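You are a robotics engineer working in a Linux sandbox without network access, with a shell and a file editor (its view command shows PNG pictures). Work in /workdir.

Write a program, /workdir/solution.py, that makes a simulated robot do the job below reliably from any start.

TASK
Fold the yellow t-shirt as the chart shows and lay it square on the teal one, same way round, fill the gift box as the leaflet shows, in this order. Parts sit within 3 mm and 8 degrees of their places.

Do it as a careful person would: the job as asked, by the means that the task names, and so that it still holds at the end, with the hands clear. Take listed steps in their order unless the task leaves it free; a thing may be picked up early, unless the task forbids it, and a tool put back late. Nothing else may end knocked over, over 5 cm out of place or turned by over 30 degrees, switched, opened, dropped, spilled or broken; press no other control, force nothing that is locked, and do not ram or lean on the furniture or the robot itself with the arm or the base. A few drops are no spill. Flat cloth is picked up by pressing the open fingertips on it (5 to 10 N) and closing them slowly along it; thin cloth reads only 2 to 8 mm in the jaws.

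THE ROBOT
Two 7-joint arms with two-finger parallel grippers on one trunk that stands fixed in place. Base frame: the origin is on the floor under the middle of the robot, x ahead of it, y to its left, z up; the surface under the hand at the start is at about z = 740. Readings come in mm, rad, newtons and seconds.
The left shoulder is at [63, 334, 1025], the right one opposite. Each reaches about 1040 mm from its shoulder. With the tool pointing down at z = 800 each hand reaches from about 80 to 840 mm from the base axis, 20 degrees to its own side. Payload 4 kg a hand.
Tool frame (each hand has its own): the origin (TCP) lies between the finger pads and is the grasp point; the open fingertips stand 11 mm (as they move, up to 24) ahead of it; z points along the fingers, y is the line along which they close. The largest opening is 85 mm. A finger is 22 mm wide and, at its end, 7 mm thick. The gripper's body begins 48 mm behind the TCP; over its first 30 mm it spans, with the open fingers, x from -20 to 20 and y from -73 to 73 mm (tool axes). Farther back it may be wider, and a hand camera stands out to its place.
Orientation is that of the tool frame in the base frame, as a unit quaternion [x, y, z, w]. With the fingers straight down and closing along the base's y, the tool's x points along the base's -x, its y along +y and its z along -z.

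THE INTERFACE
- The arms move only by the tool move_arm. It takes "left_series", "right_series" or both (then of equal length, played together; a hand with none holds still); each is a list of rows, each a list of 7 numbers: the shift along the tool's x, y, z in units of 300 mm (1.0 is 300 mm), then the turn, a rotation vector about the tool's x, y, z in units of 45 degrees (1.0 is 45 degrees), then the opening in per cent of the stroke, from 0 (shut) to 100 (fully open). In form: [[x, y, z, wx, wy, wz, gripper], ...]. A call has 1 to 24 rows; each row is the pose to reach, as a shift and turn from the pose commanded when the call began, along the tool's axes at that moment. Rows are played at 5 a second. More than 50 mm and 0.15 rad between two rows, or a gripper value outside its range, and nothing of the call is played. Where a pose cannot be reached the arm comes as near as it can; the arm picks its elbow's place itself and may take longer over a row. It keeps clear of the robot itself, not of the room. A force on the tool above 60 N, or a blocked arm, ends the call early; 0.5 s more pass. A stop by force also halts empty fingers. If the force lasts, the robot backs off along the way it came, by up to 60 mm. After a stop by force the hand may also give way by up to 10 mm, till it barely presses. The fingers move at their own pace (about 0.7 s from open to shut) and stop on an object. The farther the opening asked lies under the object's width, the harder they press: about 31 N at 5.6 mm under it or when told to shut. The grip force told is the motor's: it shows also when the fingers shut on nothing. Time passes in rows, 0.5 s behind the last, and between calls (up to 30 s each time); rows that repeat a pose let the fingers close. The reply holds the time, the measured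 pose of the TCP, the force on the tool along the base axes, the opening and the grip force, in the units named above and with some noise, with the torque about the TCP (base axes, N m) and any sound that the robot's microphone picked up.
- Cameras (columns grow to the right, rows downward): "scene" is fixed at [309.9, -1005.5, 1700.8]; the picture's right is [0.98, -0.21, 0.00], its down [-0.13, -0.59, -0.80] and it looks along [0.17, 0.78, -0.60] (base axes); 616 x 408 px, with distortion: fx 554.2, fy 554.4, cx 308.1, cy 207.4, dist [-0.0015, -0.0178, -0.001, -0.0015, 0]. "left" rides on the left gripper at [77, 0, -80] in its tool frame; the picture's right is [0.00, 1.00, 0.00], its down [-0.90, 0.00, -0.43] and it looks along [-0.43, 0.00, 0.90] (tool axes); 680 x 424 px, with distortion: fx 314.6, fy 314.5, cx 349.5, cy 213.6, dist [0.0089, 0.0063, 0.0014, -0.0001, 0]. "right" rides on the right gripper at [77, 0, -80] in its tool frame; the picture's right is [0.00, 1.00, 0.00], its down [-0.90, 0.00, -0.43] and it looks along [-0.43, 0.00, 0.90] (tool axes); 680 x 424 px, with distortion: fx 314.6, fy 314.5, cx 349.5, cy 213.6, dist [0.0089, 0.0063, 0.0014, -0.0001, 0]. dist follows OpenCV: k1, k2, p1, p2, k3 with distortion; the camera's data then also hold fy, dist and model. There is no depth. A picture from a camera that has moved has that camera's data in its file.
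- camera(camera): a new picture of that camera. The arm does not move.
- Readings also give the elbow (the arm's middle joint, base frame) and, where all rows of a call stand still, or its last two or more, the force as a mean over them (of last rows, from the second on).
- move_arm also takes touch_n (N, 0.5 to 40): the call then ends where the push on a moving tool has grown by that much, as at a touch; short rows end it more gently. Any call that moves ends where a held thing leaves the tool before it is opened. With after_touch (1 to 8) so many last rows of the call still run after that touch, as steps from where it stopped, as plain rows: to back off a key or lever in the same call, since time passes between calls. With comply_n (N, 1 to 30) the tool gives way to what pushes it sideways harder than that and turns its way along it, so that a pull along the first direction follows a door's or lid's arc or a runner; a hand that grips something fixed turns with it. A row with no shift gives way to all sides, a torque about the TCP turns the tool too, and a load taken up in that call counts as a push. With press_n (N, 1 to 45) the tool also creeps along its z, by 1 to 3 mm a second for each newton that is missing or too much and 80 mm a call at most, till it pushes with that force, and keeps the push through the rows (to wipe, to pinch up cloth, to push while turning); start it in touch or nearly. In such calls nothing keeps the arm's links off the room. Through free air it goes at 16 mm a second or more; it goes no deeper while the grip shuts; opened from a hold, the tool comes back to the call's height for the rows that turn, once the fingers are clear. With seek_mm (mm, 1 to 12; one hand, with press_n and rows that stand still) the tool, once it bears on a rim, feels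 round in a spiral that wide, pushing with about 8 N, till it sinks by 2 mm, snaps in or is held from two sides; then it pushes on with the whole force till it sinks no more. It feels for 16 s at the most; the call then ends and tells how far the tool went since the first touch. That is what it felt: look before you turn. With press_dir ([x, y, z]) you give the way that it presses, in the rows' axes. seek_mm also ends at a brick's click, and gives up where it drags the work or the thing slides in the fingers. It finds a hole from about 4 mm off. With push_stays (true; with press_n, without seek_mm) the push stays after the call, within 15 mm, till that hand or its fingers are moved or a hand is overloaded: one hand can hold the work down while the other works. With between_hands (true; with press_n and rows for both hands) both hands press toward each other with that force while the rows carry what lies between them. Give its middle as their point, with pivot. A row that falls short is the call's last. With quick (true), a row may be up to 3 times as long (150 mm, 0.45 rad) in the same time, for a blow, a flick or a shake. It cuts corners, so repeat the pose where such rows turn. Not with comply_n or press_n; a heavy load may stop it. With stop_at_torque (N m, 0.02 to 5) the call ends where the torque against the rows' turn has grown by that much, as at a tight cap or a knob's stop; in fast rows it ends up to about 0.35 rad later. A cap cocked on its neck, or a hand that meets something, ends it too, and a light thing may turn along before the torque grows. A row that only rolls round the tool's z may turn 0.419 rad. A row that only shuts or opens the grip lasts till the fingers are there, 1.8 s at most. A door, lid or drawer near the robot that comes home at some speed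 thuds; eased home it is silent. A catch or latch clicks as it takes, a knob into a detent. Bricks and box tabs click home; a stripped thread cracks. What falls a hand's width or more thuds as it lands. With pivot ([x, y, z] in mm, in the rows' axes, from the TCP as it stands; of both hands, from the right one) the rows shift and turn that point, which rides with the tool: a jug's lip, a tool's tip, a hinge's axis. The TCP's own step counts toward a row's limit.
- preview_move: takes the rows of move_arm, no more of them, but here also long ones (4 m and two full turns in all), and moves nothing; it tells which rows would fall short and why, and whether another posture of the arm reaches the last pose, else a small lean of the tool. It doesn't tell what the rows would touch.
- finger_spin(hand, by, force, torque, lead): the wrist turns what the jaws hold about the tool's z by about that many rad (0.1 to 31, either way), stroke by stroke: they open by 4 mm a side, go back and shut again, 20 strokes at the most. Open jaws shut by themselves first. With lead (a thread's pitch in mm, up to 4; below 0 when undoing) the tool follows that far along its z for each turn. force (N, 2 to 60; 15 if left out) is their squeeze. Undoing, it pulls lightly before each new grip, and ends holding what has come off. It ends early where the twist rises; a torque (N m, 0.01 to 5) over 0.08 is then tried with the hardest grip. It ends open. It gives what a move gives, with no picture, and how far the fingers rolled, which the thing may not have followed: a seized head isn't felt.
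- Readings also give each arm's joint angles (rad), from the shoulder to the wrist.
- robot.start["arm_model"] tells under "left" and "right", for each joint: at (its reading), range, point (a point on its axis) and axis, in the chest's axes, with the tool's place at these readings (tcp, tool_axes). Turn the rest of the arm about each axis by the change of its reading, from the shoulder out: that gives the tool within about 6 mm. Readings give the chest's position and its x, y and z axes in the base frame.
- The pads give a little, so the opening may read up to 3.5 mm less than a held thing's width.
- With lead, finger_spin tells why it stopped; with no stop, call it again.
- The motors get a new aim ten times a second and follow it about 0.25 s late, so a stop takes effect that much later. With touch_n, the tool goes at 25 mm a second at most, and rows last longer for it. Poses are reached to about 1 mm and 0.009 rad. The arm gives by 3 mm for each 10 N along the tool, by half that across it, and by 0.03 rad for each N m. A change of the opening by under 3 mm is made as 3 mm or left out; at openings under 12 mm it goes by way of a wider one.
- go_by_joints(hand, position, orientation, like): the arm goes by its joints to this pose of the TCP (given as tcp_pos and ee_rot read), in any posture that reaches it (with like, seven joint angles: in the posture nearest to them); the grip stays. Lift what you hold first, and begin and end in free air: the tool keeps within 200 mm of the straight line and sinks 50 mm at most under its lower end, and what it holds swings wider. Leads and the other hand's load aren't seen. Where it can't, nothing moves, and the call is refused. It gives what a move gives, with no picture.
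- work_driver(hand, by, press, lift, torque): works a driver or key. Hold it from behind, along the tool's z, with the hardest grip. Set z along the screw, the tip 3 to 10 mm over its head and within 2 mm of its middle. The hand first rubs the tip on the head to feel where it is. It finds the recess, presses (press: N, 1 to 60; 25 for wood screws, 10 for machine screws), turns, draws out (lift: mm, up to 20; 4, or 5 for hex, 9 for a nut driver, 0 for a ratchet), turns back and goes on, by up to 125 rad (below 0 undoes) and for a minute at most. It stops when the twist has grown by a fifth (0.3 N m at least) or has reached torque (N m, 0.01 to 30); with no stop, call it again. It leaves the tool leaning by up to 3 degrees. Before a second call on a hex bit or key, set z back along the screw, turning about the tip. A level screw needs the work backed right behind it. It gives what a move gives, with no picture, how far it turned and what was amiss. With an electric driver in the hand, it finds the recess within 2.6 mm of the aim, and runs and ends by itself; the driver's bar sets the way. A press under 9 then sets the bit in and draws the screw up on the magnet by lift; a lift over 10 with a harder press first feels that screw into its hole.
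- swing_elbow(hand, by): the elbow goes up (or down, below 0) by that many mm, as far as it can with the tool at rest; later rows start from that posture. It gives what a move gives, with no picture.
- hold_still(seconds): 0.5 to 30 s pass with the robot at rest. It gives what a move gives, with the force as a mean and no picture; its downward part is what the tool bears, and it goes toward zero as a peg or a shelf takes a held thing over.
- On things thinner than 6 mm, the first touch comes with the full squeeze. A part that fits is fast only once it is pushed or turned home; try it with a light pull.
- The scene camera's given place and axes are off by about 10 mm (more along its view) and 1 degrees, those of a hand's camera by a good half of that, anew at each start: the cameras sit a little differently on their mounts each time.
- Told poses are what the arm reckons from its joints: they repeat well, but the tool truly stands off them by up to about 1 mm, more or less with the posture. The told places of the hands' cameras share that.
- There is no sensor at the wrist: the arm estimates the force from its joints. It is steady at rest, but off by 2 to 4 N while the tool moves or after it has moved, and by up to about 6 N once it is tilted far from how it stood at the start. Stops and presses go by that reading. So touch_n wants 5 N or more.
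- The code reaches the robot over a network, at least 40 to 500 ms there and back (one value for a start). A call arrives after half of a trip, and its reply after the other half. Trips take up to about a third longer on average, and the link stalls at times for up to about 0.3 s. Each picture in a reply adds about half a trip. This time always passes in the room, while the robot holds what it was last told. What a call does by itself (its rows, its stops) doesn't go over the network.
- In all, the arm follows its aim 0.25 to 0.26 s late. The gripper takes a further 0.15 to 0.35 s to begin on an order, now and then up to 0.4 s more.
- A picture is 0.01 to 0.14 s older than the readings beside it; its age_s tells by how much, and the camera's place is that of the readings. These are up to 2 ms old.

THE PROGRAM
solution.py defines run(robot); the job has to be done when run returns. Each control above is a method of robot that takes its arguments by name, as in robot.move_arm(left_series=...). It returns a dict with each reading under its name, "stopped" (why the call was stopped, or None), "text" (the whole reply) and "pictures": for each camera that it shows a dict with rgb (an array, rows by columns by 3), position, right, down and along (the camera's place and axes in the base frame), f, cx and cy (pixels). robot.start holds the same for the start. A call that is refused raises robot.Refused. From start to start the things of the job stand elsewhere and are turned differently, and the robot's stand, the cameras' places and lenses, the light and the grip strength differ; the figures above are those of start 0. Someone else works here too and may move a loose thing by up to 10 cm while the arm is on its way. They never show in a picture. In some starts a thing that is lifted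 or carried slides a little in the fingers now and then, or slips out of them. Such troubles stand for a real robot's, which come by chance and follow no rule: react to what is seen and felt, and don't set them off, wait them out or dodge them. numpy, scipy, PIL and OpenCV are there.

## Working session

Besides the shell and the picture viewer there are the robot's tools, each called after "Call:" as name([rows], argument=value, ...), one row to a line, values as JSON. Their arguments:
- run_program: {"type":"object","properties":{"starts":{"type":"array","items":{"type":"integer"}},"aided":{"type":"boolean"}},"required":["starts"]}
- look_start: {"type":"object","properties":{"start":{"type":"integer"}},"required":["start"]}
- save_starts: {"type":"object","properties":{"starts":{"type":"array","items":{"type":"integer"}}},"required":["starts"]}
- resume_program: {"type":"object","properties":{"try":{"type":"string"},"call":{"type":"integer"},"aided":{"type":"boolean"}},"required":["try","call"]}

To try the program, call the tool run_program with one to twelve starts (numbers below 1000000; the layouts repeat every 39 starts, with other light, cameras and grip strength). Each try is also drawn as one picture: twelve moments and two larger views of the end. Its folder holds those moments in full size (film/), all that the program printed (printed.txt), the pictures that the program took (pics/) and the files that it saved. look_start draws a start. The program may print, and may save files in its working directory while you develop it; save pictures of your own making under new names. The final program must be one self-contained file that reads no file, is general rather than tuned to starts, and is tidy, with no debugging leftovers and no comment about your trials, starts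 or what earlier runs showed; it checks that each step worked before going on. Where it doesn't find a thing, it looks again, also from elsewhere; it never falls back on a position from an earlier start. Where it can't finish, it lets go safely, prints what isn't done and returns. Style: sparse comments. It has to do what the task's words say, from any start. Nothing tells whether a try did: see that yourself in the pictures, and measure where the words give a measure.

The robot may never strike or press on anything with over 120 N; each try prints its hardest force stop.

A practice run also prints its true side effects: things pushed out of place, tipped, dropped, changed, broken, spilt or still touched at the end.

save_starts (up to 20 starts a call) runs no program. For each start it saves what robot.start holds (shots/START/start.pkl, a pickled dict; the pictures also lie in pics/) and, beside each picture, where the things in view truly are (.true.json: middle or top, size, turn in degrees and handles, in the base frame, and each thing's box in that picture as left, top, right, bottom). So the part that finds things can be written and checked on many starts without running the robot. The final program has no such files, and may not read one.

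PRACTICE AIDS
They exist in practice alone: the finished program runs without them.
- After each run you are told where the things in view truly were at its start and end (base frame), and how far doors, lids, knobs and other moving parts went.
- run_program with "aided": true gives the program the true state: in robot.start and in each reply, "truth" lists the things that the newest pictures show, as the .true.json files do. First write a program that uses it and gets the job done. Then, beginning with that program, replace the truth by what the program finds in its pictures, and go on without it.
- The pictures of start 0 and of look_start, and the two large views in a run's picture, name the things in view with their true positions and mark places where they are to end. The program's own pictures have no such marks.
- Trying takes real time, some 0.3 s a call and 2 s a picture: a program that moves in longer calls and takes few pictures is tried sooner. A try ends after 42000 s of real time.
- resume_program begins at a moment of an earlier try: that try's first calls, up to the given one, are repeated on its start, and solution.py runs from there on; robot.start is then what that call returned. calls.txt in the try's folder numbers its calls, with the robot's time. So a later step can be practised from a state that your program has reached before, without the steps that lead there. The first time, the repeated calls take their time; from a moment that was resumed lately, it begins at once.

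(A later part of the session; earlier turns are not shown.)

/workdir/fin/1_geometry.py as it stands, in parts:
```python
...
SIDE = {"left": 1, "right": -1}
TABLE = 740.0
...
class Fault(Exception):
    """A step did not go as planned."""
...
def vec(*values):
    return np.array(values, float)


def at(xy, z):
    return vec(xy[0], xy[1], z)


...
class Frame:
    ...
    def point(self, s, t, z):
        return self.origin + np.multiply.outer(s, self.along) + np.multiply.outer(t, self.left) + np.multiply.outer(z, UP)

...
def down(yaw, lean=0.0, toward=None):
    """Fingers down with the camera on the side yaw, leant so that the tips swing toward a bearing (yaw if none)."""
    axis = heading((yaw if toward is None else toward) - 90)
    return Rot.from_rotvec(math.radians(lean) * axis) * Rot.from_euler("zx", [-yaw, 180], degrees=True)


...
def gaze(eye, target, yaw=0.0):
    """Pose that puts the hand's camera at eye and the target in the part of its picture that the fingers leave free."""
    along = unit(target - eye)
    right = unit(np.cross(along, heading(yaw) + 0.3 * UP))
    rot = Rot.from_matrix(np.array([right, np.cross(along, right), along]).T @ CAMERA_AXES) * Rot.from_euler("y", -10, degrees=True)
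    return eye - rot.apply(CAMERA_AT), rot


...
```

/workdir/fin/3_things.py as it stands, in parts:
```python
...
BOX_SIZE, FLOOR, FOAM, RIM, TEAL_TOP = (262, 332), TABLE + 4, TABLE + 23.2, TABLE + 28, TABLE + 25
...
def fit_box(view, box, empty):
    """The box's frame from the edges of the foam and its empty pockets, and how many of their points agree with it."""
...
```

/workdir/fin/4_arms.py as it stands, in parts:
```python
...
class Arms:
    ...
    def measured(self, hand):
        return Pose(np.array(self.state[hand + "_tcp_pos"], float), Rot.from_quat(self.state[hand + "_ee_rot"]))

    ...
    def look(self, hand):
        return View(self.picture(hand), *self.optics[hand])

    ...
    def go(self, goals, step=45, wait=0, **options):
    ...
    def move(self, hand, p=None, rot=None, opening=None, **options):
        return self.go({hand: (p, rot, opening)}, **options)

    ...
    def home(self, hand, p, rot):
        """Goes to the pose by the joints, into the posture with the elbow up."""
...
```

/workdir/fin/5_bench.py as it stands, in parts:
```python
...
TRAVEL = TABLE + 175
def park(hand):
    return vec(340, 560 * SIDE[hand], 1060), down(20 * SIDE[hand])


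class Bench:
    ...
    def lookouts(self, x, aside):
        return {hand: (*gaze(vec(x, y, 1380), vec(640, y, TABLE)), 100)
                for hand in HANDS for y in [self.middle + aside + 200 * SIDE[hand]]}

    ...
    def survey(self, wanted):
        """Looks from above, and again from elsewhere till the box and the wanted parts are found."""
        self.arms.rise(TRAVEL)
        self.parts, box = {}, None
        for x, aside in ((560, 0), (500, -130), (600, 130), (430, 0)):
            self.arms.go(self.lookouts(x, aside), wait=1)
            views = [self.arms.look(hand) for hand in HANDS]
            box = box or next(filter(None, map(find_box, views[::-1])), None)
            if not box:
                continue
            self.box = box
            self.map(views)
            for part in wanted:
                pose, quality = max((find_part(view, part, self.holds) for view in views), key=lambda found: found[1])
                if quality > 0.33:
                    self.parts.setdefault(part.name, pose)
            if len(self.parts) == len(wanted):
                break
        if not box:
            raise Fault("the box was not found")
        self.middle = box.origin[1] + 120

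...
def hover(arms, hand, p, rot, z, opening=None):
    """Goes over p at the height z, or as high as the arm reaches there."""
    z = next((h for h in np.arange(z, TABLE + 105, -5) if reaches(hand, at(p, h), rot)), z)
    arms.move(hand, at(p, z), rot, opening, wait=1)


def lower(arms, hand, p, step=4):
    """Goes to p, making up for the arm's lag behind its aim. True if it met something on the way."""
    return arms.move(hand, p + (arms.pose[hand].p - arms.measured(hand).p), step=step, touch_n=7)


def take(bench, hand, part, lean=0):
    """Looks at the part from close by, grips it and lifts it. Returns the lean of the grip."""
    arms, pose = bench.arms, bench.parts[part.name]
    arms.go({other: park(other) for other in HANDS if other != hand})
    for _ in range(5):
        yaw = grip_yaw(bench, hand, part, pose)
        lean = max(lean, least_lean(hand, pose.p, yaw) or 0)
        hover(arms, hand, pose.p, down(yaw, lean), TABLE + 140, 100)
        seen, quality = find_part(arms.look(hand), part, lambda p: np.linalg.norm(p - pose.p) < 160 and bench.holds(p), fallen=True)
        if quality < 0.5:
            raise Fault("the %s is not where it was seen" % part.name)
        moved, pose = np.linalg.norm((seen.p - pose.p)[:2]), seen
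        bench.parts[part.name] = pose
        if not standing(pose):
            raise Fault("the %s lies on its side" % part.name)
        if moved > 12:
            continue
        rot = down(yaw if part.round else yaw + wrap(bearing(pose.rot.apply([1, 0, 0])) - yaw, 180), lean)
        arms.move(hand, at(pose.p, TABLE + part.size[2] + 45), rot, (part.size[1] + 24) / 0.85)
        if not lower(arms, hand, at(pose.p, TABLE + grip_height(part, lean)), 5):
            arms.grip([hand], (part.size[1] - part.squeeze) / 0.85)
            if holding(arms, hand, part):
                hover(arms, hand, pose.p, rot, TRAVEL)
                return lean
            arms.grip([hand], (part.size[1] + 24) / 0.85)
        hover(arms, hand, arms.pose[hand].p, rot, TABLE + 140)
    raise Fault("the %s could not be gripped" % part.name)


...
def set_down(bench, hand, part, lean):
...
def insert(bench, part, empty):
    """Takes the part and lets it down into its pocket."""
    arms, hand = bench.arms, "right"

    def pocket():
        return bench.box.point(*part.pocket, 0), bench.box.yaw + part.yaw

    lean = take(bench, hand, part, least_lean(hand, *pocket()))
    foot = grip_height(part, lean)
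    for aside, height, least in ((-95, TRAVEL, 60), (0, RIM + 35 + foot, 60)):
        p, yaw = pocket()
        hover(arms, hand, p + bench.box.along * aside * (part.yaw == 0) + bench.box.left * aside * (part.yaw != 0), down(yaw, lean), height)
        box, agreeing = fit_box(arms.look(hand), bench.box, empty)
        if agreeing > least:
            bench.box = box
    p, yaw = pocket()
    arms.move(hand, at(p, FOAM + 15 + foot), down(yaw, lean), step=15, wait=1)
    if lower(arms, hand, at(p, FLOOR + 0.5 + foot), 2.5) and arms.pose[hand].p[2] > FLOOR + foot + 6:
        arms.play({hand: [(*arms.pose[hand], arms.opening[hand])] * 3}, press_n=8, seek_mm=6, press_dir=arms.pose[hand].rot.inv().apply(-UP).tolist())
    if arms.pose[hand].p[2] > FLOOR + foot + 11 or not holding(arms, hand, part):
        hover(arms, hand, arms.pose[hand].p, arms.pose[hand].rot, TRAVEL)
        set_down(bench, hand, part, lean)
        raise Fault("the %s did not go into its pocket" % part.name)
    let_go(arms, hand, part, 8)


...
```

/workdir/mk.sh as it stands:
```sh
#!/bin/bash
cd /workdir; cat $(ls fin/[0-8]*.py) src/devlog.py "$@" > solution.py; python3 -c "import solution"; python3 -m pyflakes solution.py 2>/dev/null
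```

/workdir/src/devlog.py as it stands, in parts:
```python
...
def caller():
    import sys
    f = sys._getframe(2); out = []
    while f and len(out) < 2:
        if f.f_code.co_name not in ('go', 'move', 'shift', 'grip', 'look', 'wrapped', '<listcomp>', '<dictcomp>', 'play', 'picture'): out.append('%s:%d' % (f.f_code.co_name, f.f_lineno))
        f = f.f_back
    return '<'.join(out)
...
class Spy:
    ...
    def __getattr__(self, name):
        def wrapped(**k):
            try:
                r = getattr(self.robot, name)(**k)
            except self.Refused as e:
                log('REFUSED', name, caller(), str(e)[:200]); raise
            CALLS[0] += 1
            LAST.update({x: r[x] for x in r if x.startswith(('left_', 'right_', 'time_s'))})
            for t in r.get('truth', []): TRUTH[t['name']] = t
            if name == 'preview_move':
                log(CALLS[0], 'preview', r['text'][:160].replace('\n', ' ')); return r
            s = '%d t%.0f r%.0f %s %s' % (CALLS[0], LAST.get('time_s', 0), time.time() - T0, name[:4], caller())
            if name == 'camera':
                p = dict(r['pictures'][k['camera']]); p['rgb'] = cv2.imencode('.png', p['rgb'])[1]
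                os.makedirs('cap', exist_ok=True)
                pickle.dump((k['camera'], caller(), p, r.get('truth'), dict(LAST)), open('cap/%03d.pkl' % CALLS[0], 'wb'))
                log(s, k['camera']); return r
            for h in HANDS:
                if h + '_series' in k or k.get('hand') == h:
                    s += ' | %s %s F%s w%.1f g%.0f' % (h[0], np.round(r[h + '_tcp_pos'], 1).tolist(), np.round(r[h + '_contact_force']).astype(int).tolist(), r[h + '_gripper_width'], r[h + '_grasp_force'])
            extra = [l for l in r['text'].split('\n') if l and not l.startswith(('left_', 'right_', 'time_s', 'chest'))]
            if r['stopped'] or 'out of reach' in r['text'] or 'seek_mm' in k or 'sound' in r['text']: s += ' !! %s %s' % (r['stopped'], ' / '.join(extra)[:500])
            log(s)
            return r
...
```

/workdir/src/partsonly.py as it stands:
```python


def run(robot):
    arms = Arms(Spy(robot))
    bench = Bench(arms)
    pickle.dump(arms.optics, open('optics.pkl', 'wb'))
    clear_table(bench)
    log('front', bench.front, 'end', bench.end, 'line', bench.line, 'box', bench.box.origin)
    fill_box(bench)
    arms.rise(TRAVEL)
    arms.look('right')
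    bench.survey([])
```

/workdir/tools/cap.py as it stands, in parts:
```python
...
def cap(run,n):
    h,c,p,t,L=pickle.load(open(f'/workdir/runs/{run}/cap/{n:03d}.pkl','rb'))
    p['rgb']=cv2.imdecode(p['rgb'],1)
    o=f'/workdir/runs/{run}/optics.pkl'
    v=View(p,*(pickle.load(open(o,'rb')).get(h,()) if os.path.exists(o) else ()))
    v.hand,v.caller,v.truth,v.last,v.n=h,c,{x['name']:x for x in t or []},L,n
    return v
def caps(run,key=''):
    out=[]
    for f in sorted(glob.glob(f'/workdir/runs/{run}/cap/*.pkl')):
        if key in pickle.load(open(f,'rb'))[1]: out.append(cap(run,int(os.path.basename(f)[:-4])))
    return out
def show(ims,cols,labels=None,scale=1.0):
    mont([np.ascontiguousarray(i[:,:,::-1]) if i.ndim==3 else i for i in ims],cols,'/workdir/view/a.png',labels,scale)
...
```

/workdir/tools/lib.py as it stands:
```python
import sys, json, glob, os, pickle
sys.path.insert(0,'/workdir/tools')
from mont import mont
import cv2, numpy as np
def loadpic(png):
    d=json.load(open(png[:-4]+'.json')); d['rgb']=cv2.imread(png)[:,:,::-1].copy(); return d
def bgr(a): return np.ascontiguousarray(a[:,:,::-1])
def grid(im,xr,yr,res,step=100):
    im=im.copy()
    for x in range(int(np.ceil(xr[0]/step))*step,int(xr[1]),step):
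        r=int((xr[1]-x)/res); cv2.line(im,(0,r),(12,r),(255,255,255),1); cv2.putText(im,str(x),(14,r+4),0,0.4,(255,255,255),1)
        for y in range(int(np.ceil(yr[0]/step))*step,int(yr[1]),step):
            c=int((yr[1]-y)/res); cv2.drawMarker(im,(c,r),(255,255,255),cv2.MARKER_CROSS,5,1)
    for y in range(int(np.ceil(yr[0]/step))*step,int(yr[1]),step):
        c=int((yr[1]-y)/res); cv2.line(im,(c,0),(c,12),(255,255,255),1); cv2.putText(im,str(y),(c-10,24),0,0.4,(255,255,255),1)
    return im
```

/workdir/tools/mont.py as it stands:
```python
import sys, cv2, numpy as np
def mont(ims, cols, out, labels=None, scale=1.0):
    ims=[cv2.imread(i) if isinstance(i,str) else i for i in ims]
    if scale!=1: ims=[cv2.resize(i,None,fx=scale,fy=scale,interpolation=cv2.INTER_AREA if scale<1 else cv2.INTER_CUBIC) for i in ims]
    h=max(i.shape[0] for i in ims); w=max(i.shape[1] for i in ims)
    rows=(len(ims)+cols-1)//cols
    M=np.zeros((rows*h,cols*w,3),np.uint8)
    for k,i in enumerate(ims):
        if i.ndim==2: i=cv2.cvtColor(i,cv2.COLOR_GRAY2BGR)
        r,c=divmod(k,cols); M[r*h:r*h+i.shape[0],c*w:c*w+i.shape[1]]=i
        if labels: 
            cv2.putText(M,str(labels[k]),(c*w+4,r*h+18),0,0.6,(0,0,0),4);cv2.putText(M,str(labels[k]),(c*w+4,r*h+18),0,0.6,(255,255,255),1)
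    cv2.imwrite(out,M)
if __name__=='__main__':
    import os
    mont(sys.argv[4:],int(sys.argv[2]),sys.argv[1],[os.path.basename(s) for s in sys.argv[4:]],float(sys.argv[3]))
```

View /workdir/view/a.png

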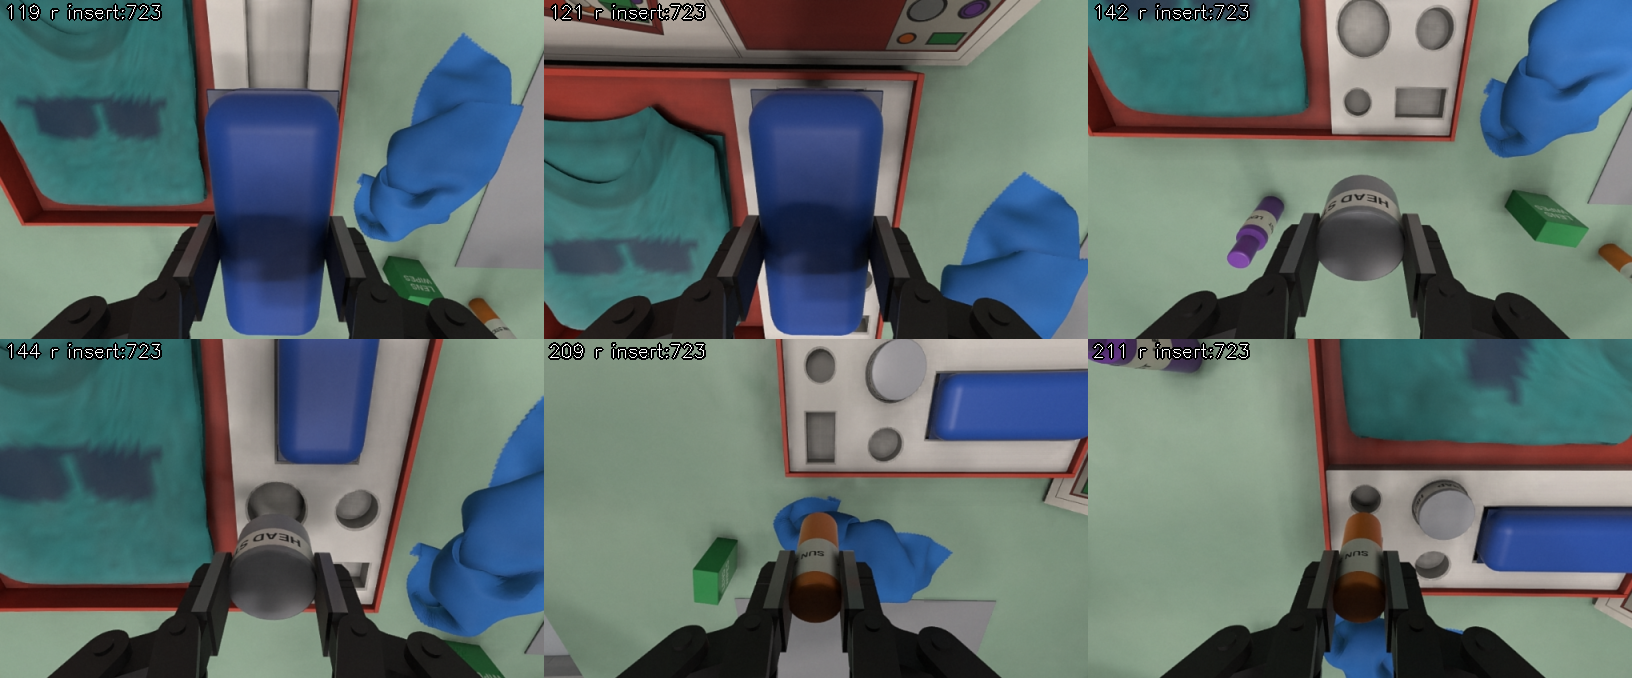

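```bash
cd /workdir && python3 - <<'E'
s=open('fin/5_bench.py').read()
s=s.replace('''        return {hand: (*gaze(vec(x, y, 1380), vec(640, y, TABLE)), 100)
                for hand in HANDS for y in [self.middle + aside + 200 * SIDE[hand]]}''','''        return {hand: (*gaze(vec(x, k * max(k * y, 70), 1380), vec(640, y, TABLE)), 100)
                for hand, k in SIDE.items() for y in [self.middle + aside + 165 * k]}''')
s=s.replace("self.middle = box.origin[1] + 120","self.middle = box.origin[1] + 50")
s=s.replace('''            self.arms.go(self.lookouts(x, aside), wait=1)
''','''            self.arms.travel(self.lookouts(x, aside))
''').replace("((560, 0), (500, -130), (600, 130), (430, 0))","((560, 0), (520, -130), (560, 150), (460, 0))")
s=s.replace('''    """Goes to p, making up for the arm's lag behind its aim. True if it met something on the way."""
    return arms.move(hand, p + (arms.pose[hand].p - arms.measured(hand).p), step=step, touch_n=7)''','''    """True if the hand met something on its way to p."""
    return arms.move(hand, p, step=step, touch_n=7)''')
a=s.index("    for aside, height, least in"); b=s.index("    p, yaw = pocket()\n    arms.move(hand, at(p, FOAM")
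s=s[:a]+'''    for aside in ((-60, -80), (-110, -40), (-20, -100)):
        p, yaw = pocket()
        hover(arms, hand, p + bench.box.point(*aside, 0) - bench.box.origin, down(yaw, lean), TRAVEL)
        box, agreeing = fit_box(arms.look(hand), bench.box, empty)
        if agreeing > 80:
            bench.box = box
            break
    else:
        set_down(bench, hand, part, lean)
        raise Fault("the box is not where it was seen")
    hover(arms, hand, pocket()[0], down(pocket()[1], lean), TRAVEL - 20)
'''+s[b:]
s=s.replace("arms.go({other: park(other) for other in HANDS if other != hand})","arms.travel({other: park(other) for other in HANDS if other != hand})")
open('fin/5_bench.py','w').write(s)
s=open('fin/4_arms.py').read()
s+='''
    def travel(self, goals):
        """Goes through free air, and sets right an arm whose elbow has wandered."""
        try:
            self.go(goals, wait=1)
            astray = [hand for hand in goals if abs(self.state[hand + "_joint angles"][2]) > 0.55]
        except Fault:
            astray = goals
        for hand in astray:
            self.home(hand, *goals[hand][:2])
'''
open('fin/4_arms.py','w').write(s)
s=open('src/devlog.py').read()
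s=s.replace("extra = [l for l in r['text'].split('\\n') if l and not l.startswith(('left_', 'right_', 'time_s', 'chest'))]","extra = [l for l in r['text'].split('\\n') if l and not l.startswith(('left_', 'right_', 'time_s', 'chest', 'left joints', 'right joints'))]").replace("' !! %s %s' % (r['stopped'], ' / '.join(extra)[:500])","' !! %s' % ' / '.join(extra)[:400]")
open('src/devlog.py','w').write(s)
E
./mk.sh src/partsonly.py
```

```text
(no output)
```

Call:
run_program(starts=[12,5,15,23,2,3,4,6], aided=true)

```text
start 12: the program ran to its end; ended at 376 s after 163 calls; force stops 0; side effects: none; picture: runs/021_start12/film.png
truly, at the start (base frame, mm): yellow t-shirt middle [606.0, 87.0, 761.0], its own corners (two of the hem, then the upper outer ends) [[570.0, 83.0, 750.0], [597.0, 90.0, 741.0], [630.0, 37.0, 741.0], [527.0, 146.0, 741.0]], the middle of its top edge [641.0, 136.0, 743.0], 23% lying open; small glasses case middle [484.0, -270.0, 759.0], turned 5.0 degrees; strap tin middle [635.0, -130.0, 757.0], turned -144.0 degrees; lens mist bottle middle [350.0, -355.0, 783.0], turned -93.0 degrees; sun stick middle [426.0, -165.0, 771.0], turned -84.0 degrees; wipes box middle [465.0, -416.0, 770.0], turned 37.0 degrees; folded teal t-shirt middle [667.0, -325.0, 754.0], turned -90.0 degrees; gift box middle [670.0, -380.0, 754.0], turned -90.0 degrees
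truly, at the end (base frame, mm): yellow t-shirt middle [606.0, 87.0, 761.0], its own corners (two of the hem, then the upper outer ends) [[570.0, 83.0, 750.0], [597.0, 90.0, 741.0], [630.0, 37.0, 741.0], [527.0, 146.0, 741.0]], the middle of its top edge [641.0, 136.0, 743.0], 23% lying open; small glasses case middle [729.0, -488.0, 765.0], turned -90.0 degrees; strap tin middle [630.0, -462.0, 763.0], turned -118.0 degrees; lens mist bottle middle [629.0, -519.0, 789.0], turned -87.0 degrees; sun stick middle [572.0, -456.0, 777.0], turned 12.0 degrees; wipes box middle [573.0, -512.0, 776.0], turned 90.0 degrees

start 5: the program ran to its end; ended at 304 s after 161 calls; force stops 0; side effects: none; picture: runs/021_start5/film.png
truly, at the start (base frame, mm): yellow t-shirt middle [790.0, 206.0, 761.0], its own corners (two of the hem, then the upper outer ends) [[755.0, 217.0, 750.0], [783.0, 213.0, 741.0], [791.0, 150.0, 741.0], [743.0, 292.0, 741.0]], the middle of its top edge [842.0, 235.0, 743.0], 22% lying open; small glasses case middle [537.0, -241.0, 759.0], turned 75.0 degrees; strap tin middle [562.0, -63.0, 757.0], turned -29.0 degrees; lens mist bottle middle [569.0, -376.0, 783.0], turned -76.0 degrees; sun stick middle [598.0, -150.0, 771.0], turned 143.0 degrees; wipes box middle [636.0, 7.0, 770.0], turned -13.0 degrees; gift box middle [770.0, -280.0, 754.0], turned -90.0 degrees; folded teal t-shirt middle [767.0, -225.0, 754.0], turned -90.0 degrees
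truly, at the end (base frame, mm): yellow t-shirt middle [790.0, 206.0, 761.0], its own corners (two of the hem, then the upper outer ends) [[755.0, 217.0, 750.0], [783.0, 213.0, 741.0], [791.0, 150.0, 741.0], [743.0, 292.0, 741.0]], the middle of its top edge [842.0, 235.0, 743.0], 22% lying open; small glasses case middle [828.0, -390.0, 765.0], turned 90.0 degrees; strap tin middle [731.0, -363.0, 763.0], turned -27.0 degrees; lens mist bottle middle [731.0, -421.0, 789.0], turned -71.0 degrees; sun stick middle [673.0, -359.0, 777.0], turned -131.0 degrees; wipes box middle [673.0, -414.0, 776.0], turned -90.0 degrees

start 15: the program did not end by itself; ended at 40 s after 22 calls; force stops 0; side effects: gb wipes is still touched; picture: runs/021_start15/film.png
truly, at the start (base frame, mm): yellow t-shirt middle [596.0, 487.0, 761.0], its own corners (two of the hem, then the upper outer ends) [[562.0, 500.0, 750.0], [589.0, 494.0, 741.0], [592.0, 431.0, 741.0], [556.0, 576.0, 741.0]], the middle of its top edge [650.0, 511.0, 743.0], 23% lying open; small glasses case middle [424.0, 112.0, 759.0], turned 122.0 degrees; strap tin middle [324.0, -43.0, 757.0], turned 92.0 degrees; lens mist bottle middle [471.0, -180.0, 783.0], turned -168.0 degrees; sun stick middle [480.0, -92.0, 771.0], turned -97.0 degrees; wipes box middle [490.0, 307.0, 770.0], turned 41.0 degrees; gift box middle [670.0, -30.0, 754.0], turned -90.0 degrees; folded teal t-shirt middle [667.0, 25.0, 754.0], turned -90.0 degrees; blue cloth middle [616.0, -292.0, 762.0], its own corners [[629.0, -345.0, 740.0], [728.0, -297.0, 740.0], [671.0, -346.0, 771.0], [580.0, -225.0, 740.0]], 20% lying open
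truly, at the end (base frame, mm): yellow t-shirt middle [596.0, 487.0, 761.0], its own corners (two of the hem, then the upper outer ends) [[562.0, 500.0, 750.0], [589.0, 494.0, 741.0], [592.0, 431.0, 741.0], [556.0, 576.0, 741.0]], the middle of its top edge [650.0, 511.0, 743.0], 23% lying open; small glasses case middle [424.0, 112.0, 759.0], turned 122.0 degrees; strap tin middle [324.0, -43.0, 757.0], turned 92.0 degrees; lens mist bottle middle [471.0, -180.0, 783.0], turned -168.0 degrees; sun stick middle [480.0, -92.0, 771.0], turned -97.0 degrees; wipes box middle [490.0, 306.0, 888.0], turned 42.0 degrees; folded teal t-shirt middle [667.0, 25.0, 754.0], turned -90.0 degrees

start 23: the program ran to its end; ended at 481 s after 284 calls; force stops 0; side effects: none; picture: runs/021_start23/film.png
truly, at the start (base frame, mm): yellow t-shirt middle [669.0, 393.0, 761.0], its own corners (two of the hem, then the upper outer ends) [[633.0, 396.0, 750.0], [660.0, 398.0, 741.0], [682.0, 339.0, 741.0], [604.0, 466.0, 741.0]], the middle of its top edge [713.0, 433.0, 743.0], 23% lying open; small glasses case middle [502.0, -89.0, 759.0], turned 27.0 degrees; strap tin middle [489.0, 77.0, 757.0], turned 13.0 degrees; lens mist bottle middle [565.0, -292.0, 783.0], turned -86.0 degrees; sun stick middle [480.0, -221.0, 771.0], turned 31.0 degrees; wipes box middle [758.0, 152.0, 770.0], turned -126.0 degrees; blue cloth middle [716.0, -342.0, 762.0], its own corners [[729.0, -395.0, 740.0], [828.0, -347.0, 740.0], [771.0, -396.0, 771.0], [680.0, -275.0, 740.0]], 20% lying open; gift box middle [770.0, -80.0, 754.0], turned -90.0 degrees; folded teal t-shirt middle [767.0, -25.0, 754.0], turned -90.0 degrees
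truly, at the end (base frame, mm): yellow t-shirt middle [669.0, 393.0, 761.0], its own corners (two of the hem, then the upper outer ends) [[633.0, 396.0, 750.0], [660.0, 398.0, 741.0], [682.0, 339.0, 741.0], [604.0, 466.0, 741.0]], the middle of its top edge [713.0, 433.0, 743.0], 23% lying open; small glasses case middle [825.0, -192.0, 765.0], turned -90.0 degrees; strap tin middle [726.0, -166.0, 763.0], turned -31.0 degrees; lens mist bottle middle [725.0, -223.0, 789.0], turned -91.0 degrees; sun stick middle [474.0, 14.0, 751.0], turned -37.0 degrees; wipes box middle [668.0, -216.0, 776.0], turned -90.0 degrees
While filling the box: stopped in row 8 (right hand): the held thing left the tool; the commanded pose is now the measured one
While filling the box: the sun stick could not be gripped
While filling the box: the sun stick could not be gripped
While filling the box: the sun stick could not be gripped

start 2: the program ran to its end; ended at 310 s after 166 calls; force stops 0; side effects: none; picture: runs/021_start2/film.png
truly, at the start (base frame, mm): yellow t-shirt middle [731.0, 236.0, 761.0], its own corners (two of the hem, then the upper outer ends) [[695.0, 240.0, 750.0], [723.0, 241.0, 741.0], [742.0, 181.0, 741.0], [669.0, 311.0, 741.0]], the middle of its top edge [777.0, 274.0, 743.0], 23% lying open; small glasses case middle [494.0, -164.0, 759.0], turned -18.0 degrees; strap tin middle [552.0, 64.0, 757.0], turned -144.0 degrees; lens mist bottle middle [430.0, -275.0, 783.0], turned 72.0 degrees; sun stick middle [549.0, -311.0, 771.0], turned -114.0 degrees; wipes box middle [662.0, 58.0, 770.0], turned 83.0 degrees; blue cloth middle [716.0, -442.0, 762.0], its own corners [[729.0, -495.0, 740.0], [828.0, -447.0, 740.0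], [771.0, -496.0, 771.0], [680.0, -375.0, 740.0]], 20% lying open; gift box middle [770.0, -180.0, 754.0], turned -90.0 degrees; folded teal t-shirt middle [767.0, -125.0, 754.0], turned -90.0 degrees
truly, at the end (base frame, mm): yellow t-shirt middle [731.0, 236.0, 761.0], its own corners (two of the hem, then the upper outer ends) [[695.0, 240.0, 750.0], [723.0, 241.0, 741.0], [742.0, 181.0, 741.0], [669.0, 311.0, 741.0]], the middle of its top edge [777.0, 274.0, 743.0], 23% lying open; small glasses case middle [829.0, -288.0, 765.0], turned -90.0 degrees; strap tin middle [730.0, -262.0, 763.0], turned 178.0 degrees; lens mist bottle middle [730.0, -319.0, 789.0], turned 63.0 degrees; sun stick middle [672.0, -257.0, 777.0], turned -26.0 degrees; wipes box middle [672.0, -313.0, 776.0], turned 90.0 degrees

start 3: the program ran to its end; ended at 331 s after 162 calls; force stops 0; side effects: none; picture: runs/021_start3/film.png
truly, at the start (base frame, mm): yellow t-shirt middle [701.0, 305.0, 761.0], its own corners (two of the hem, then the upper outer ends) [[668.0, 290.0, 750.0], [691.0, 305.0, 741.0], [738.0, 264.0, 741.0], [609.0, 338.0, 741.0]], the middle of its top edge [720.0, 362.0, 743.0], 22% lying open; small glasses case middle [446.0, -35.0, 759.0], turned -37.0 degrees; strap tin middle [527.0, -340.0, 757.0], turned 36.0 degrees; lens mist bottle middle [551.0, -203.0, 783.0], turned -74.0 degrees; sun stick middle [494.0, -407.0, 771.0], turned -70.0 degrees; wipes box middle [689.0, 61.0, 770.0], turned -51.0 degrees; blue cloth middle [666.0, -492.0, 762.0], its own corners [[679.0, -545.0, 740.0], [778.0, -497.0, 740.0], [721.0, -546.0, 771.0], [630.0, -425.0, 740.0]], 20% lying open; gift box middle [720.0, -230.0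, 754.0], turned -90.0 degrees
truly, at the end (base frame, mm): yellow t-shirt middle [701.0, 305.0, 761.0], its own corners (two of the hem, then the upper outer ends) [[668.0, 290.0, 750.0], [691.0, 305.0, 741.0], [738.0, 264.0, 741.0], [609.0, 338.0, 741.0]], the middle of its top edge [720.0, 362.0, 743.0], 22% lying open; small glasses case middle [782.0, -344.0, 765.0], turned -90.0 degrees; strap tin middle [684.0, -318.0, 763.0], turned 24.0 degrees; lens mist bottle middle [683.0, -375.0, 789.0], turned -73.0 degrees; sun stick middle [626.0, -313.0, 777.0], turned 30.0 degrees; wipes box middle [625.0, -369.0, 776.0], turned -90.0 degrees

start 4: the program ran to its end; ended at 287 s after 143 calls; force stops 0; side effects: none; picture: runs/021_start4/film.png
truly, at the start (base frame, mm): yellow t-shirt middle [681.0, 395.0, 761.0], its own corners (two of the hem, then the upper outer ends) [[645.0, 391.0, 750.0], [671.0, 398.0, 741.0], [704.0, 344.0, 741.0], [604.0, 455.0, 741.0]], the middle of its top edge [717.0, 443.0, 743.0], 22% lying open; small glasses case middle [520.0, 160.0, 759.0], turned -14.0 degrees; strap tin middle [481.0, -353.0, 757.0], turned 14.0 degrees; lens mist bottle middle [381.0, -183.0, 783.0], turned 155.0 degrees; sun stick middle [514.0, -136.0, 771.0], turned 111.0 degrees; wipes box middle [524.0, -195.0, 770.0], turned 111.0 degrees; gift box middle [720.0, -130.0, 754.0], turned -90.0 degrees; blue cloth middle [666.0, -392.0, 762.0], its own corners [[679.0, -445.0, 740.0], [778.0, -397.0, 740.0], [721.0, -446.0, 771.0], [630.0, -325.0, 740.0]], 20% lying open; folded teal t-shirt middle [717.0, -75.0, 754.0], turned -90.0 degrees
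truly, at the end (base frame, mm): yellow t-shirt middle [681.0, 395.0, 761.0], its own corners (two of the hem, then the upper outer ends) [[645.0, 391.0, 750.0], [671.0, 398.0, 741.0], [704.0, 344.0, 741.0], [604.0, 455.0, 741.0]], the middle of its top edge [717.0, 443.0, 743.0], 22% lying open; small glasses case middle [777.0, -239.0, 765.0], turned -90.0 degrees; strap tin middle [679.0, -213.0, 763.0], turned 17.0 degrees; lens mist bottle middle [679.0, -269.0, 789.0], turned 132.0 degrees; sun stick middle [621.0, -207.0, 777.0], turned 179.0 degrees; wipes box middle [622.0, -264.0, 776.0], turned 90.0 degrees

start 6: the program ran to its end; ended at 593 s after 287 calls; force stops 0; side effects: none; picture: runs/021_start6/film.png
truly, at the start (base frame, mm): yellow t-shirt middle [632.0, 272.0, 761.0], its own corners (two of the hem, then the upper outer ends) [[597.0, 283.0, 750.0], [625.0, 279.0, 741.0], [632.0, 216.0, 741.0], [585.0, 358.0, 741.0]], the middle of its top edge [684.0, 301.0, 743.0], 23% lying open; small glasses case middle [492.0, 129.0, 759.0], turned 25.0 degrees; strap tin middle [515.0, -291.0, 757.0], turned 128.0 degrees; lens mist bottle middle [477.0, -120.0, 783.0], turned 106.0 degrees; sun stick middle [674.0, 0.0, 771.0], turned -134.0 degrees; wipes box middle [491.0, -26.0, 770.0], turned 130.0 degrees; folded teal t-shirt middle [717.0, -175.0, 754.0], turned -90.0 degrees; gift box middle [720.0, -230.0, 754.0], turned -90.0 degrees; blue cloth middle [666.0, -492.0, 762.0], its own corners [[679.0, -545.0, 740.0], [778.0, -497.0, 740.0], [721.0, -546.0, 771.0], [630.0, -425.0, 740.0]], 20% lying open
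truly, at the end (base frame, mm): yellow t-shirt middle [632.0, 272.0, 761.0], its own corners (two of the hem, then the upper outer ends) [[597.0, 283.0, 750.0], [625.0, 279.0, 741.0], [632.0, 216.0, 741.0], [585.0, 358.0, 741.0]], the middle of its top edge [684.0, 301.0, 743.0], 23% lying open; small glasses case middle [778.0, -337.0, 765.0], turned -90.0 degrees; strap tin middle [680.0, -310.0, 763.0], turned 137.0 degrees; lens mist bottle middle [679.0, -368.0, 789.0], turned 64.0 degrees; sun stick middle [421.0, -602.0, 771.0], turned -175.0 degrees; wipes box middle [621.0, -362.0, 776.0], turned 90.0 degrees
While filling the box: the box is not where it was seen
While filling the box: the box is not where it was seen
While filling the box: the box is not where it was seen
While filling the box: the box is not where it was seen
```

```bash
cd /workdir; tail -4 runs/021_start15/log.txt | cut -c1-300; cat runs/021_start15/printed.txt | tail -5; for n in 12 5 23 2 3 4 6; do echo == $n; grep 'fit_box\|!!\|PRINT\|REFUSED\|^front' runs/021_start$n/log.txt | sed 's/the commanded pose now lies.*//' | cut -c1-230 | head -24; done
```

```text
19 t34 r33 move take:672<clear_table:716 | l [489.2, 306.4, 845.2] F[0, 0, 1] w66.4 g0
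20 t36 r34 move lower:651<take:673 | l [489.5, 306.4, 798.0] F[1, 2, 0] w66.4 g0
21 t38 r36 move take:674<clear_table:716 | l [489.3, 306.4, 798.0] F[1, 2, 0] w41.6 g5
22 t40 r37 move hover:646<take:676 | l [489.6, 306.1, 915.7] F[0, 0, -1] w41.6 g6
== 12
front 195.0 end 345.0 line 95.0 box [670.2, -381.3, 0.0]
    fit_box [670.2, -381.9, 0.0] -0.02 121
    fit_box [669.8, -381.6, 0.0] 0.0 176
    fit_box [669.6, -382.2, 0.0] 0.02 127
    fit_box [669.3, -382.0, 0.0] 0.04 90
    fit_box [669.4, -381.7, 0.0] 0.03 104
== 5
25 t53 r52 move lower:651<set_down:700 | r [419.7, -599.9, 801.7] F[0, 0, 1] w41.6 g6 !! stopped in row 8 (right hand): the force on the tool changed by as much as was asked; 
front 300.0 end 445.0 line 195.0 box [767.7, -282.1, 0.0]
    fit_box [769.4, -282.6, 0.0] -0.18 116
    fit_box [769.1, -283.1, 0.0] -0.28 183
    fit_box [769.0, -283.4, 0.0] -0.25 125
    fit_box [768.9, -283.5, 0.0] -0.22 87
    fit_box [769.0, -283.4, 0.0] -0.16 117
== 23
front 300.0 end 645.0 line 290.6 box [767.8, -80.4, 0.0]
    fit_box [767.7, -82.7, 0.0] -0.21 111
66 t120 r117 move lower:651<insert:743 | r [825.2, -189.5, 809.9] F[-1, 1, 1] w50.0 g29 !! stopped in row 10 (right hand): the force on the tool changed by as much as was asked; 
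67 t125 r124 move insert:744<fill_box:759 | r [825.3, -190.5, 793.8] F[0, 1, 0] w50.0 g29 !! the right tool went since the first touch: [-0.6, -0.9, -16.1] / stopped in row 3 (right hand): it sank and bears again, or is held from 
    fit_box [766.7, -83.7, 0.0] -0.49 138
    fit_box [766.7, -85.3, 0.0] -0.58 107
    fit_box [765.5, -86.1, 0.0] -0.48 81
    fit_box [764.6, -86.8, 0.0] -0.2 76
    fit_box [763.9, -86.0, 0.0] -0.29 76
    fit_box [765.8, -86.4, 0.0] -0.04 67
153 t280 r264 move hover:646<set_down:697 | r [418.9, -60.6, 914.4] F[0, 1, 1] w17.3 g0 !! heard: thud / stopped in row 8 (right hand): the held thing left the tool; the commanded pose is now the measured one
PRINT While filling the box: stopped in row 8 (right hand): the held thing left the tool; the commanded pose is now the measured one
PRINT While filling the box: the sun stick could not be gripped
PRINT While filling the box: the sun stick could not be gripped
PRINT While filling the box: the sun stick could not be gripped
== 2
front 300.0 end 545.0 line 250.0 box [769.6, -179.7, 0.0]
    fit_box [770.3, -180.6, 0.0] 0.12 119
    fit_box [769.5, -180.1, 0.0] 0.23 187
    fit_box [769.8, -180.6, 0.0] 0.18 126
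    fit_box [769.4, -180.0, 0.0] 0.26 86
    fit_box [769.7, -180.4, 0.0] 0.19 109
== 3
front 245.0 end 495.0 line 245.0 box [718.9, -230.4, 0.0]
    fit_box [719.4, -230.6, 0.0] 0.18 149
67 t132 r127 move lower:651<insert:743 | r [777.4, -337.4, 795.2] F[0, 1, 2] w49.9 g18 !! stopped in row 14 (right hand): the force on the tool changed by as much as was asked; 
68 t149 r152 move insert:744<fill_box:759 | r [782.0, -342.3, 791.8] F[1, 3, 9] w49.9 g18 !! the right tool went since the first touch: [4.3, -5.2, -3.3]
    fit_box [723.5, -234.7, 0.0] 0.43 187
89 t189 r188 move lower:651<insert:743 | r [681.8, -317.9, 800.5] F[-1, 0, 5] w39.6 g18 !! stopped in row 11 (right hand): the force on the tool changed by as much as was asked; 
90 t193 r195 move insert:744<fill_box:759 | r [681.3, -318.4, 786.4] F[-1, 2, 1] w39.6 g18 !! the right tool went since the first touch: [-0.5, -0.8, -13.9] / stopped in row 3 (right hand): it sank and bears again, or is held from
    fit_box [722.0, -236.7, 0.0] 0.54 126
    fit_box [721.6, -236.7, 0.0] 0.59 88
    fit_box [722.5, -236.8, 0.0] 0.54 106
== 4
front 245.0 end 590.0 line 250.0 box [719.5, -129.6, 0.0]
    fit_box [719.5, -131.1, 0.0] 0.07 110
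    fit_box [718.9, -130.6, 0.0] -0.01 160
    fit_box [718.7, -131.1, 0.0] 0.09 127
    fit_box [718.0, -131.0, 0.0] 0.14 86
    fit_box [714.4, -130.6, 0.0] 0.11 83
133 t267 r239 move lower:651<insert:743 | r [616.6, -206.8, 823.9] F[1, 0, 2] w22.1 g20 !! stopped in row 9 (right hand): the force on the tool changed by as much as was asked; 
134 t274 r248 move insert:744<fill_box:759 | r [620.6, -207.1, 807.7] F[0, 1, 1] w22.1 g20 !! the right tool went since the first touch: [3.7, -0.6, -16.0] / stopped in row 3 (right hand): it sank and bears again, or is held from 
== 6
64 t144 r131 move lower:651<set_down:700 | r [495.5, -445.0, 798.1] F[-2, -1, 2] w41.5 g7 !! stopped in row 8 (right hand): the force on the tool changed by as much as was asked; 
front 240.0 end 445.0 line 195.0 box [718.1, -227.5, 0.0]
    fit_box [719.9, -229.7, 0.0] -0.13 105
    fit_box [719.1, -229.4, 0.0] -0.15 168
    fit_box [719.2, -229.5, 0.0] -0.16 114
    fit_box [718.8, -229.7, 0.0] -0.03 87
    fit_box [717.9, -229.4, 0.0] 0.06 65
    fit_box [716.8, -229.6, 0.0] -0.13 69
    fit_box [718.3, -229.6, 0.0] -0.02 70
PRINT While filling the box: the box is not where it was seen
    fit_box [717.8, -229.2, 0.0] 0.09 65
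    fit_box [715.6, -229.7, 0.0] -0.13 66
    fit_box [718.3, -229.5, 0.0] 0.02 69
PRINT While filling the box: the box is not where it was seen
    fit_box [717.8, -229.3, 0.0] 0.06 66
    fit_box [716.6, -229.5, 0.0] -0.17 71
    fit_box [718.3, -229.7, 0.0] -0.01 66
PRINT While filling the box: the box is not where it was seen
    fit_box [718.0, -229.3, 0.0] 0.04 70
    fit_box [716.8, -229.8, 0.0] -0.13 69
    fit_box [718.2, -229.3, 0.0] -0.0 68
PRINT While filling the box: the box is not where it was seen
```

```bash
cd /workdir && grep -n -A32 '^153 ' runs/021_start23/log.txt | cut -c1-170; for n in 12 5 23 2 3 4 6; do echo == $n $(grep mount_error runs/021_start$n/log.txt); grep -A1 'came take.*insert' runs/021_start$n/log.txt | grep find_part | head -5 | awk '{printf "%s ", $0}' | sed 's/ *find_part [a-z ]*\[[^]]*\] err//g'; echo; done
cat > /tmp/v.py <<'E'
exec(open('/workdir/tools/cap.py').read().split("if __name__")[0])
vs=caps('021_start6','insert:7')
vs=[v for v in vs if v.caller.startswith('insert')][4:7]+[v for v in caps('021_start4','insert:7') if v.caller.startswith('insert')][4:5]+[v for v in caps('021_start23','take') if v.n>153][:2]
show([v.rgb for v in vs],3,[v.n for v in vs],0.9)
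E
rm -f view/a.png; python3 /tmp/v.py
```

```text
239:153 t280 r264 move hover:646<set_down:697 | r [418.9, -60.6, 914.4] F[0, 1, 1] w17.3 g0 !! heard: thud / stopped in row 8 (right hand): the held thing left the tool; 
240-PRINT While filling the box: stopped in row 8 (right hand): the held thing left the tool; the commanded pose is now the measured one
241-154 t283 r266 move travel:525<survey:571 | l [520.4, 130.2, 1276.8] F[1, 4, 1] w85.3 g0 | r [520.8, -200.6, 1276.4] F[1, 1, 2] w85.3 g0
242-155 t286 r267 go_b home:517<travel:530 | l [520.4, 130.0, 1276.4] F[0, 2, 0] w85.3 g0
243-156 t286 r268 came survey:572<fill_box:756 left
244-157 t286 r268 came survey:572<fill_box:756 right
245-    find_box [763.7, -85.2, 0.0] -0.34
246-    find_part sun stick [468.2, 4.0, 771.0] err [-5.8, -10.0, 20.0] True 0.72
247-    find_part sun stick [469.9, -8.5, 771.0] err [-4.1, -22.5, 20.0] True 0.55
248-158 t290 r270 move travel:525<take:657 | l [339.4, 560.5, 1060.1] F[1, 1, 1] w85.3 g0
249-159 t293 r272 go_b home:517<travel:530 | l [339.7, 560.0, 1059.4] F[1, 1, 0] w85.3 g0
250-160 t296 r273 move hover:646<take:661 | r [468.2, 3.7, 879.4] F[0, 0, 1] w85.3 g0
251-161 t296 r274 came take:662<insert:728 right
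252-    find_part sun stick [473.5, 9.8, 771.0] err [-0.5, -4.2, 20.0] True 0.57
253-162 t297 r275 move take:672<insert:728 | r [473.3, 10.2, 847.1] F[0, 1, 1] w46.4 g0
254-163 t300 r277 move lower:651<take:673 | r [473.1, 9.8, 801.8] F[1, 0, 2] w46.4 g0
255-164 t301 r277 move take:674<insert:728 | r [473.0, 9.8, 802.0] F[1, 0, 2] w17.3 g0
256-165 t302 r278 move take:678<insert:728 | r [474.0, 10.4, 801.9] F[0, 0, 2] w46.4 g0
257-166 t304 r279 move hover:646<take:679 | r [473.7, 10.0, 880.4] F[0, 1, 2] w46.4 g0
258-167 t305 r280 move hover:646<take:661 | r [473.7, 10.0, 880.5] F[0, 1, 2] w85.3 g0
259-168 t305 r281 came take:662<insert:728 right
260-    find_part sun stick [475.2, 11.3, 771.0] err [1.2, -2.7, 20.0] True 0.54
261-169 t307 r282 move take:672<insert:728 | r [475.4, 10.9, 847.3] F[-1, 1, 1] w46.4 g0
262-170 t309 r284 move lower:651<take:673 | r [475.6, 11.5, 801.5] F[1, 0, 0] w46.4 g0
263-171 t311 r285 move take:674<insert:728 | r [475.6, 11.5, 801.4] F[0, 1, 0] w17.3 g0
264-172 t312 r286 move take:678<insert:728 | r [475.6, 11.5, 801.4] F[0, 0, 0] w46.4 g0
265-173 t313 r287 move hover:646<take:679 | r [475.9, 11.2, 880.8] F[0, 2, 1] w46.4 g0
266-174 t315 r288 move hover:646<take:661 | r [476.0, 11.1, 879.6] F[0, 1, 1] w85.3 g0
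267-175 t315 r288 came take:662<insert:728 right
268-    find_part sun stick [475.1, 11.6, 771.0] err [1.1, -2.4, 20.0] True 0.53
269-176 t317 r289 move take:672<insert:728 | r [475.1, 11.9, 847.2] F[0, 0, 1] w46.4 g0
270-177 t319 r291 move lower:651<take:673 | r [474.9, 11.9, 801.6] F[-1, 1, 2] w46.4 g0
271-178 t321 r292 move take:674<insert:728 | r [474.8, 11.9, 801.5] F[-1, 1, 2] w17.3 g0
== 12 mount_error [-0.1, -0.2, -0.0] [1.6, 3.2, -0.7] mount_error [-0.3, 0.3, 0.2] [-2.6, 2.5, 2.7]
 [-0.3, -1.3, 0.0] True 0.93 [-0.6, 0.0, 0.0] True 0.93 [0.3, -0.0, 0.0] True 0.67 [0.1, -0.1, 0.0] True 0.91 [-0.2, -0.4, 0.0] True 0.7 
== 5 mount_error [-0.3, 0.6, -0.3] [-2.4, -2.9, 7.2] mount_error [-0.3, -0.0, 0.1] [6.5, -3.1, -8.6]
 [0.3, -1.0, 0.0] True 0.97 [-1.1, -0.4, 0.0] True 0.91 [-1.5, -0.4, 0.0] True 0.67 [-1.1, -0.4, 0.0] True 0.94 [0.1, -1.5, 0.0] True 0.69 
== 23 mount_error [0.7, -0.1, -0.1] [-1.5, -3.7, 0.7] mount_error [-0.8, -0.4, 0.5] [-3.5, 0.5, -12.7]
 [0.5, -0.7, 0.0] True 0.96 [0.5, 0.4, 0.0] True 0.93 [0.5, 0.1, 0.0] True 0.6 [-0.5, 1.0, 0.0] True 0.91 [-0.0, 0.0, 0.0] True 0.67 
== 2 mount_error [0.1, 0.1, 0.2] [-3.1, -4.5, 4.7] mount_error [0.3, 0.5, 0.6] [4.9, 1.6, 3.9]
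 [0.4, -0.0, 0.0] True 0.97 [0.0, 0.8, 0.0] True 0.94 [0.8, 0.6, 0.0] True 0.66 [0.5, 0.8, 0.0] True 0.92 [0.6, 0.1, 0.0] True 0.92 
== 3 mount_error [0.6, 0.0, -0.0] [5.3, -1.0, 6.8] mount_error [0.6, -0.3, -0.6] [0.7, 2.5, -0.9]
 [-0.2, 0.8, 0.0] True 0.97 [0.2, -0.2, 0.0] True 0.92 [0.4, -0.0, 0.0] True 0.66 [0.2, 0.3, 0.0] True 0.92 [-0.1, 0.9, 0.0] True 0.7 
== 4 mount_error [-0.2, 0.1, 0.4] [-1.9, -3.8, 2.9] mount_error [0.3, -0.1, -0.4] [0.5, -0.1, 10.8]
 [-1.4, 0.5, 0.0] True 0.97 [-0.4, 0.4, 0.0] True 0.94 [-0.4, 0.1, 0.0] True 0.65 [-1.3, 0.1, 0.0] True 0.86 [-0.1, -0.2, 0.0] True 0.69 
== 6 mount_error [-0.4, 0.2, -0.2] [0.7, 0.9, -6.7] mount_error [-0.5, -0.3, -0.0] [0.7, -0.5, 15.3]
 [0.1, 1.4, 0.0] True 0.97 [-0.4, 1.9, 0.0] True 0.95 [-1.4, 1.3, 0.0] True 0.62 [-0.5, 1.7, 0.0] True 0.91 [-1.6, 0.9, 0.0] True 0.69 
```

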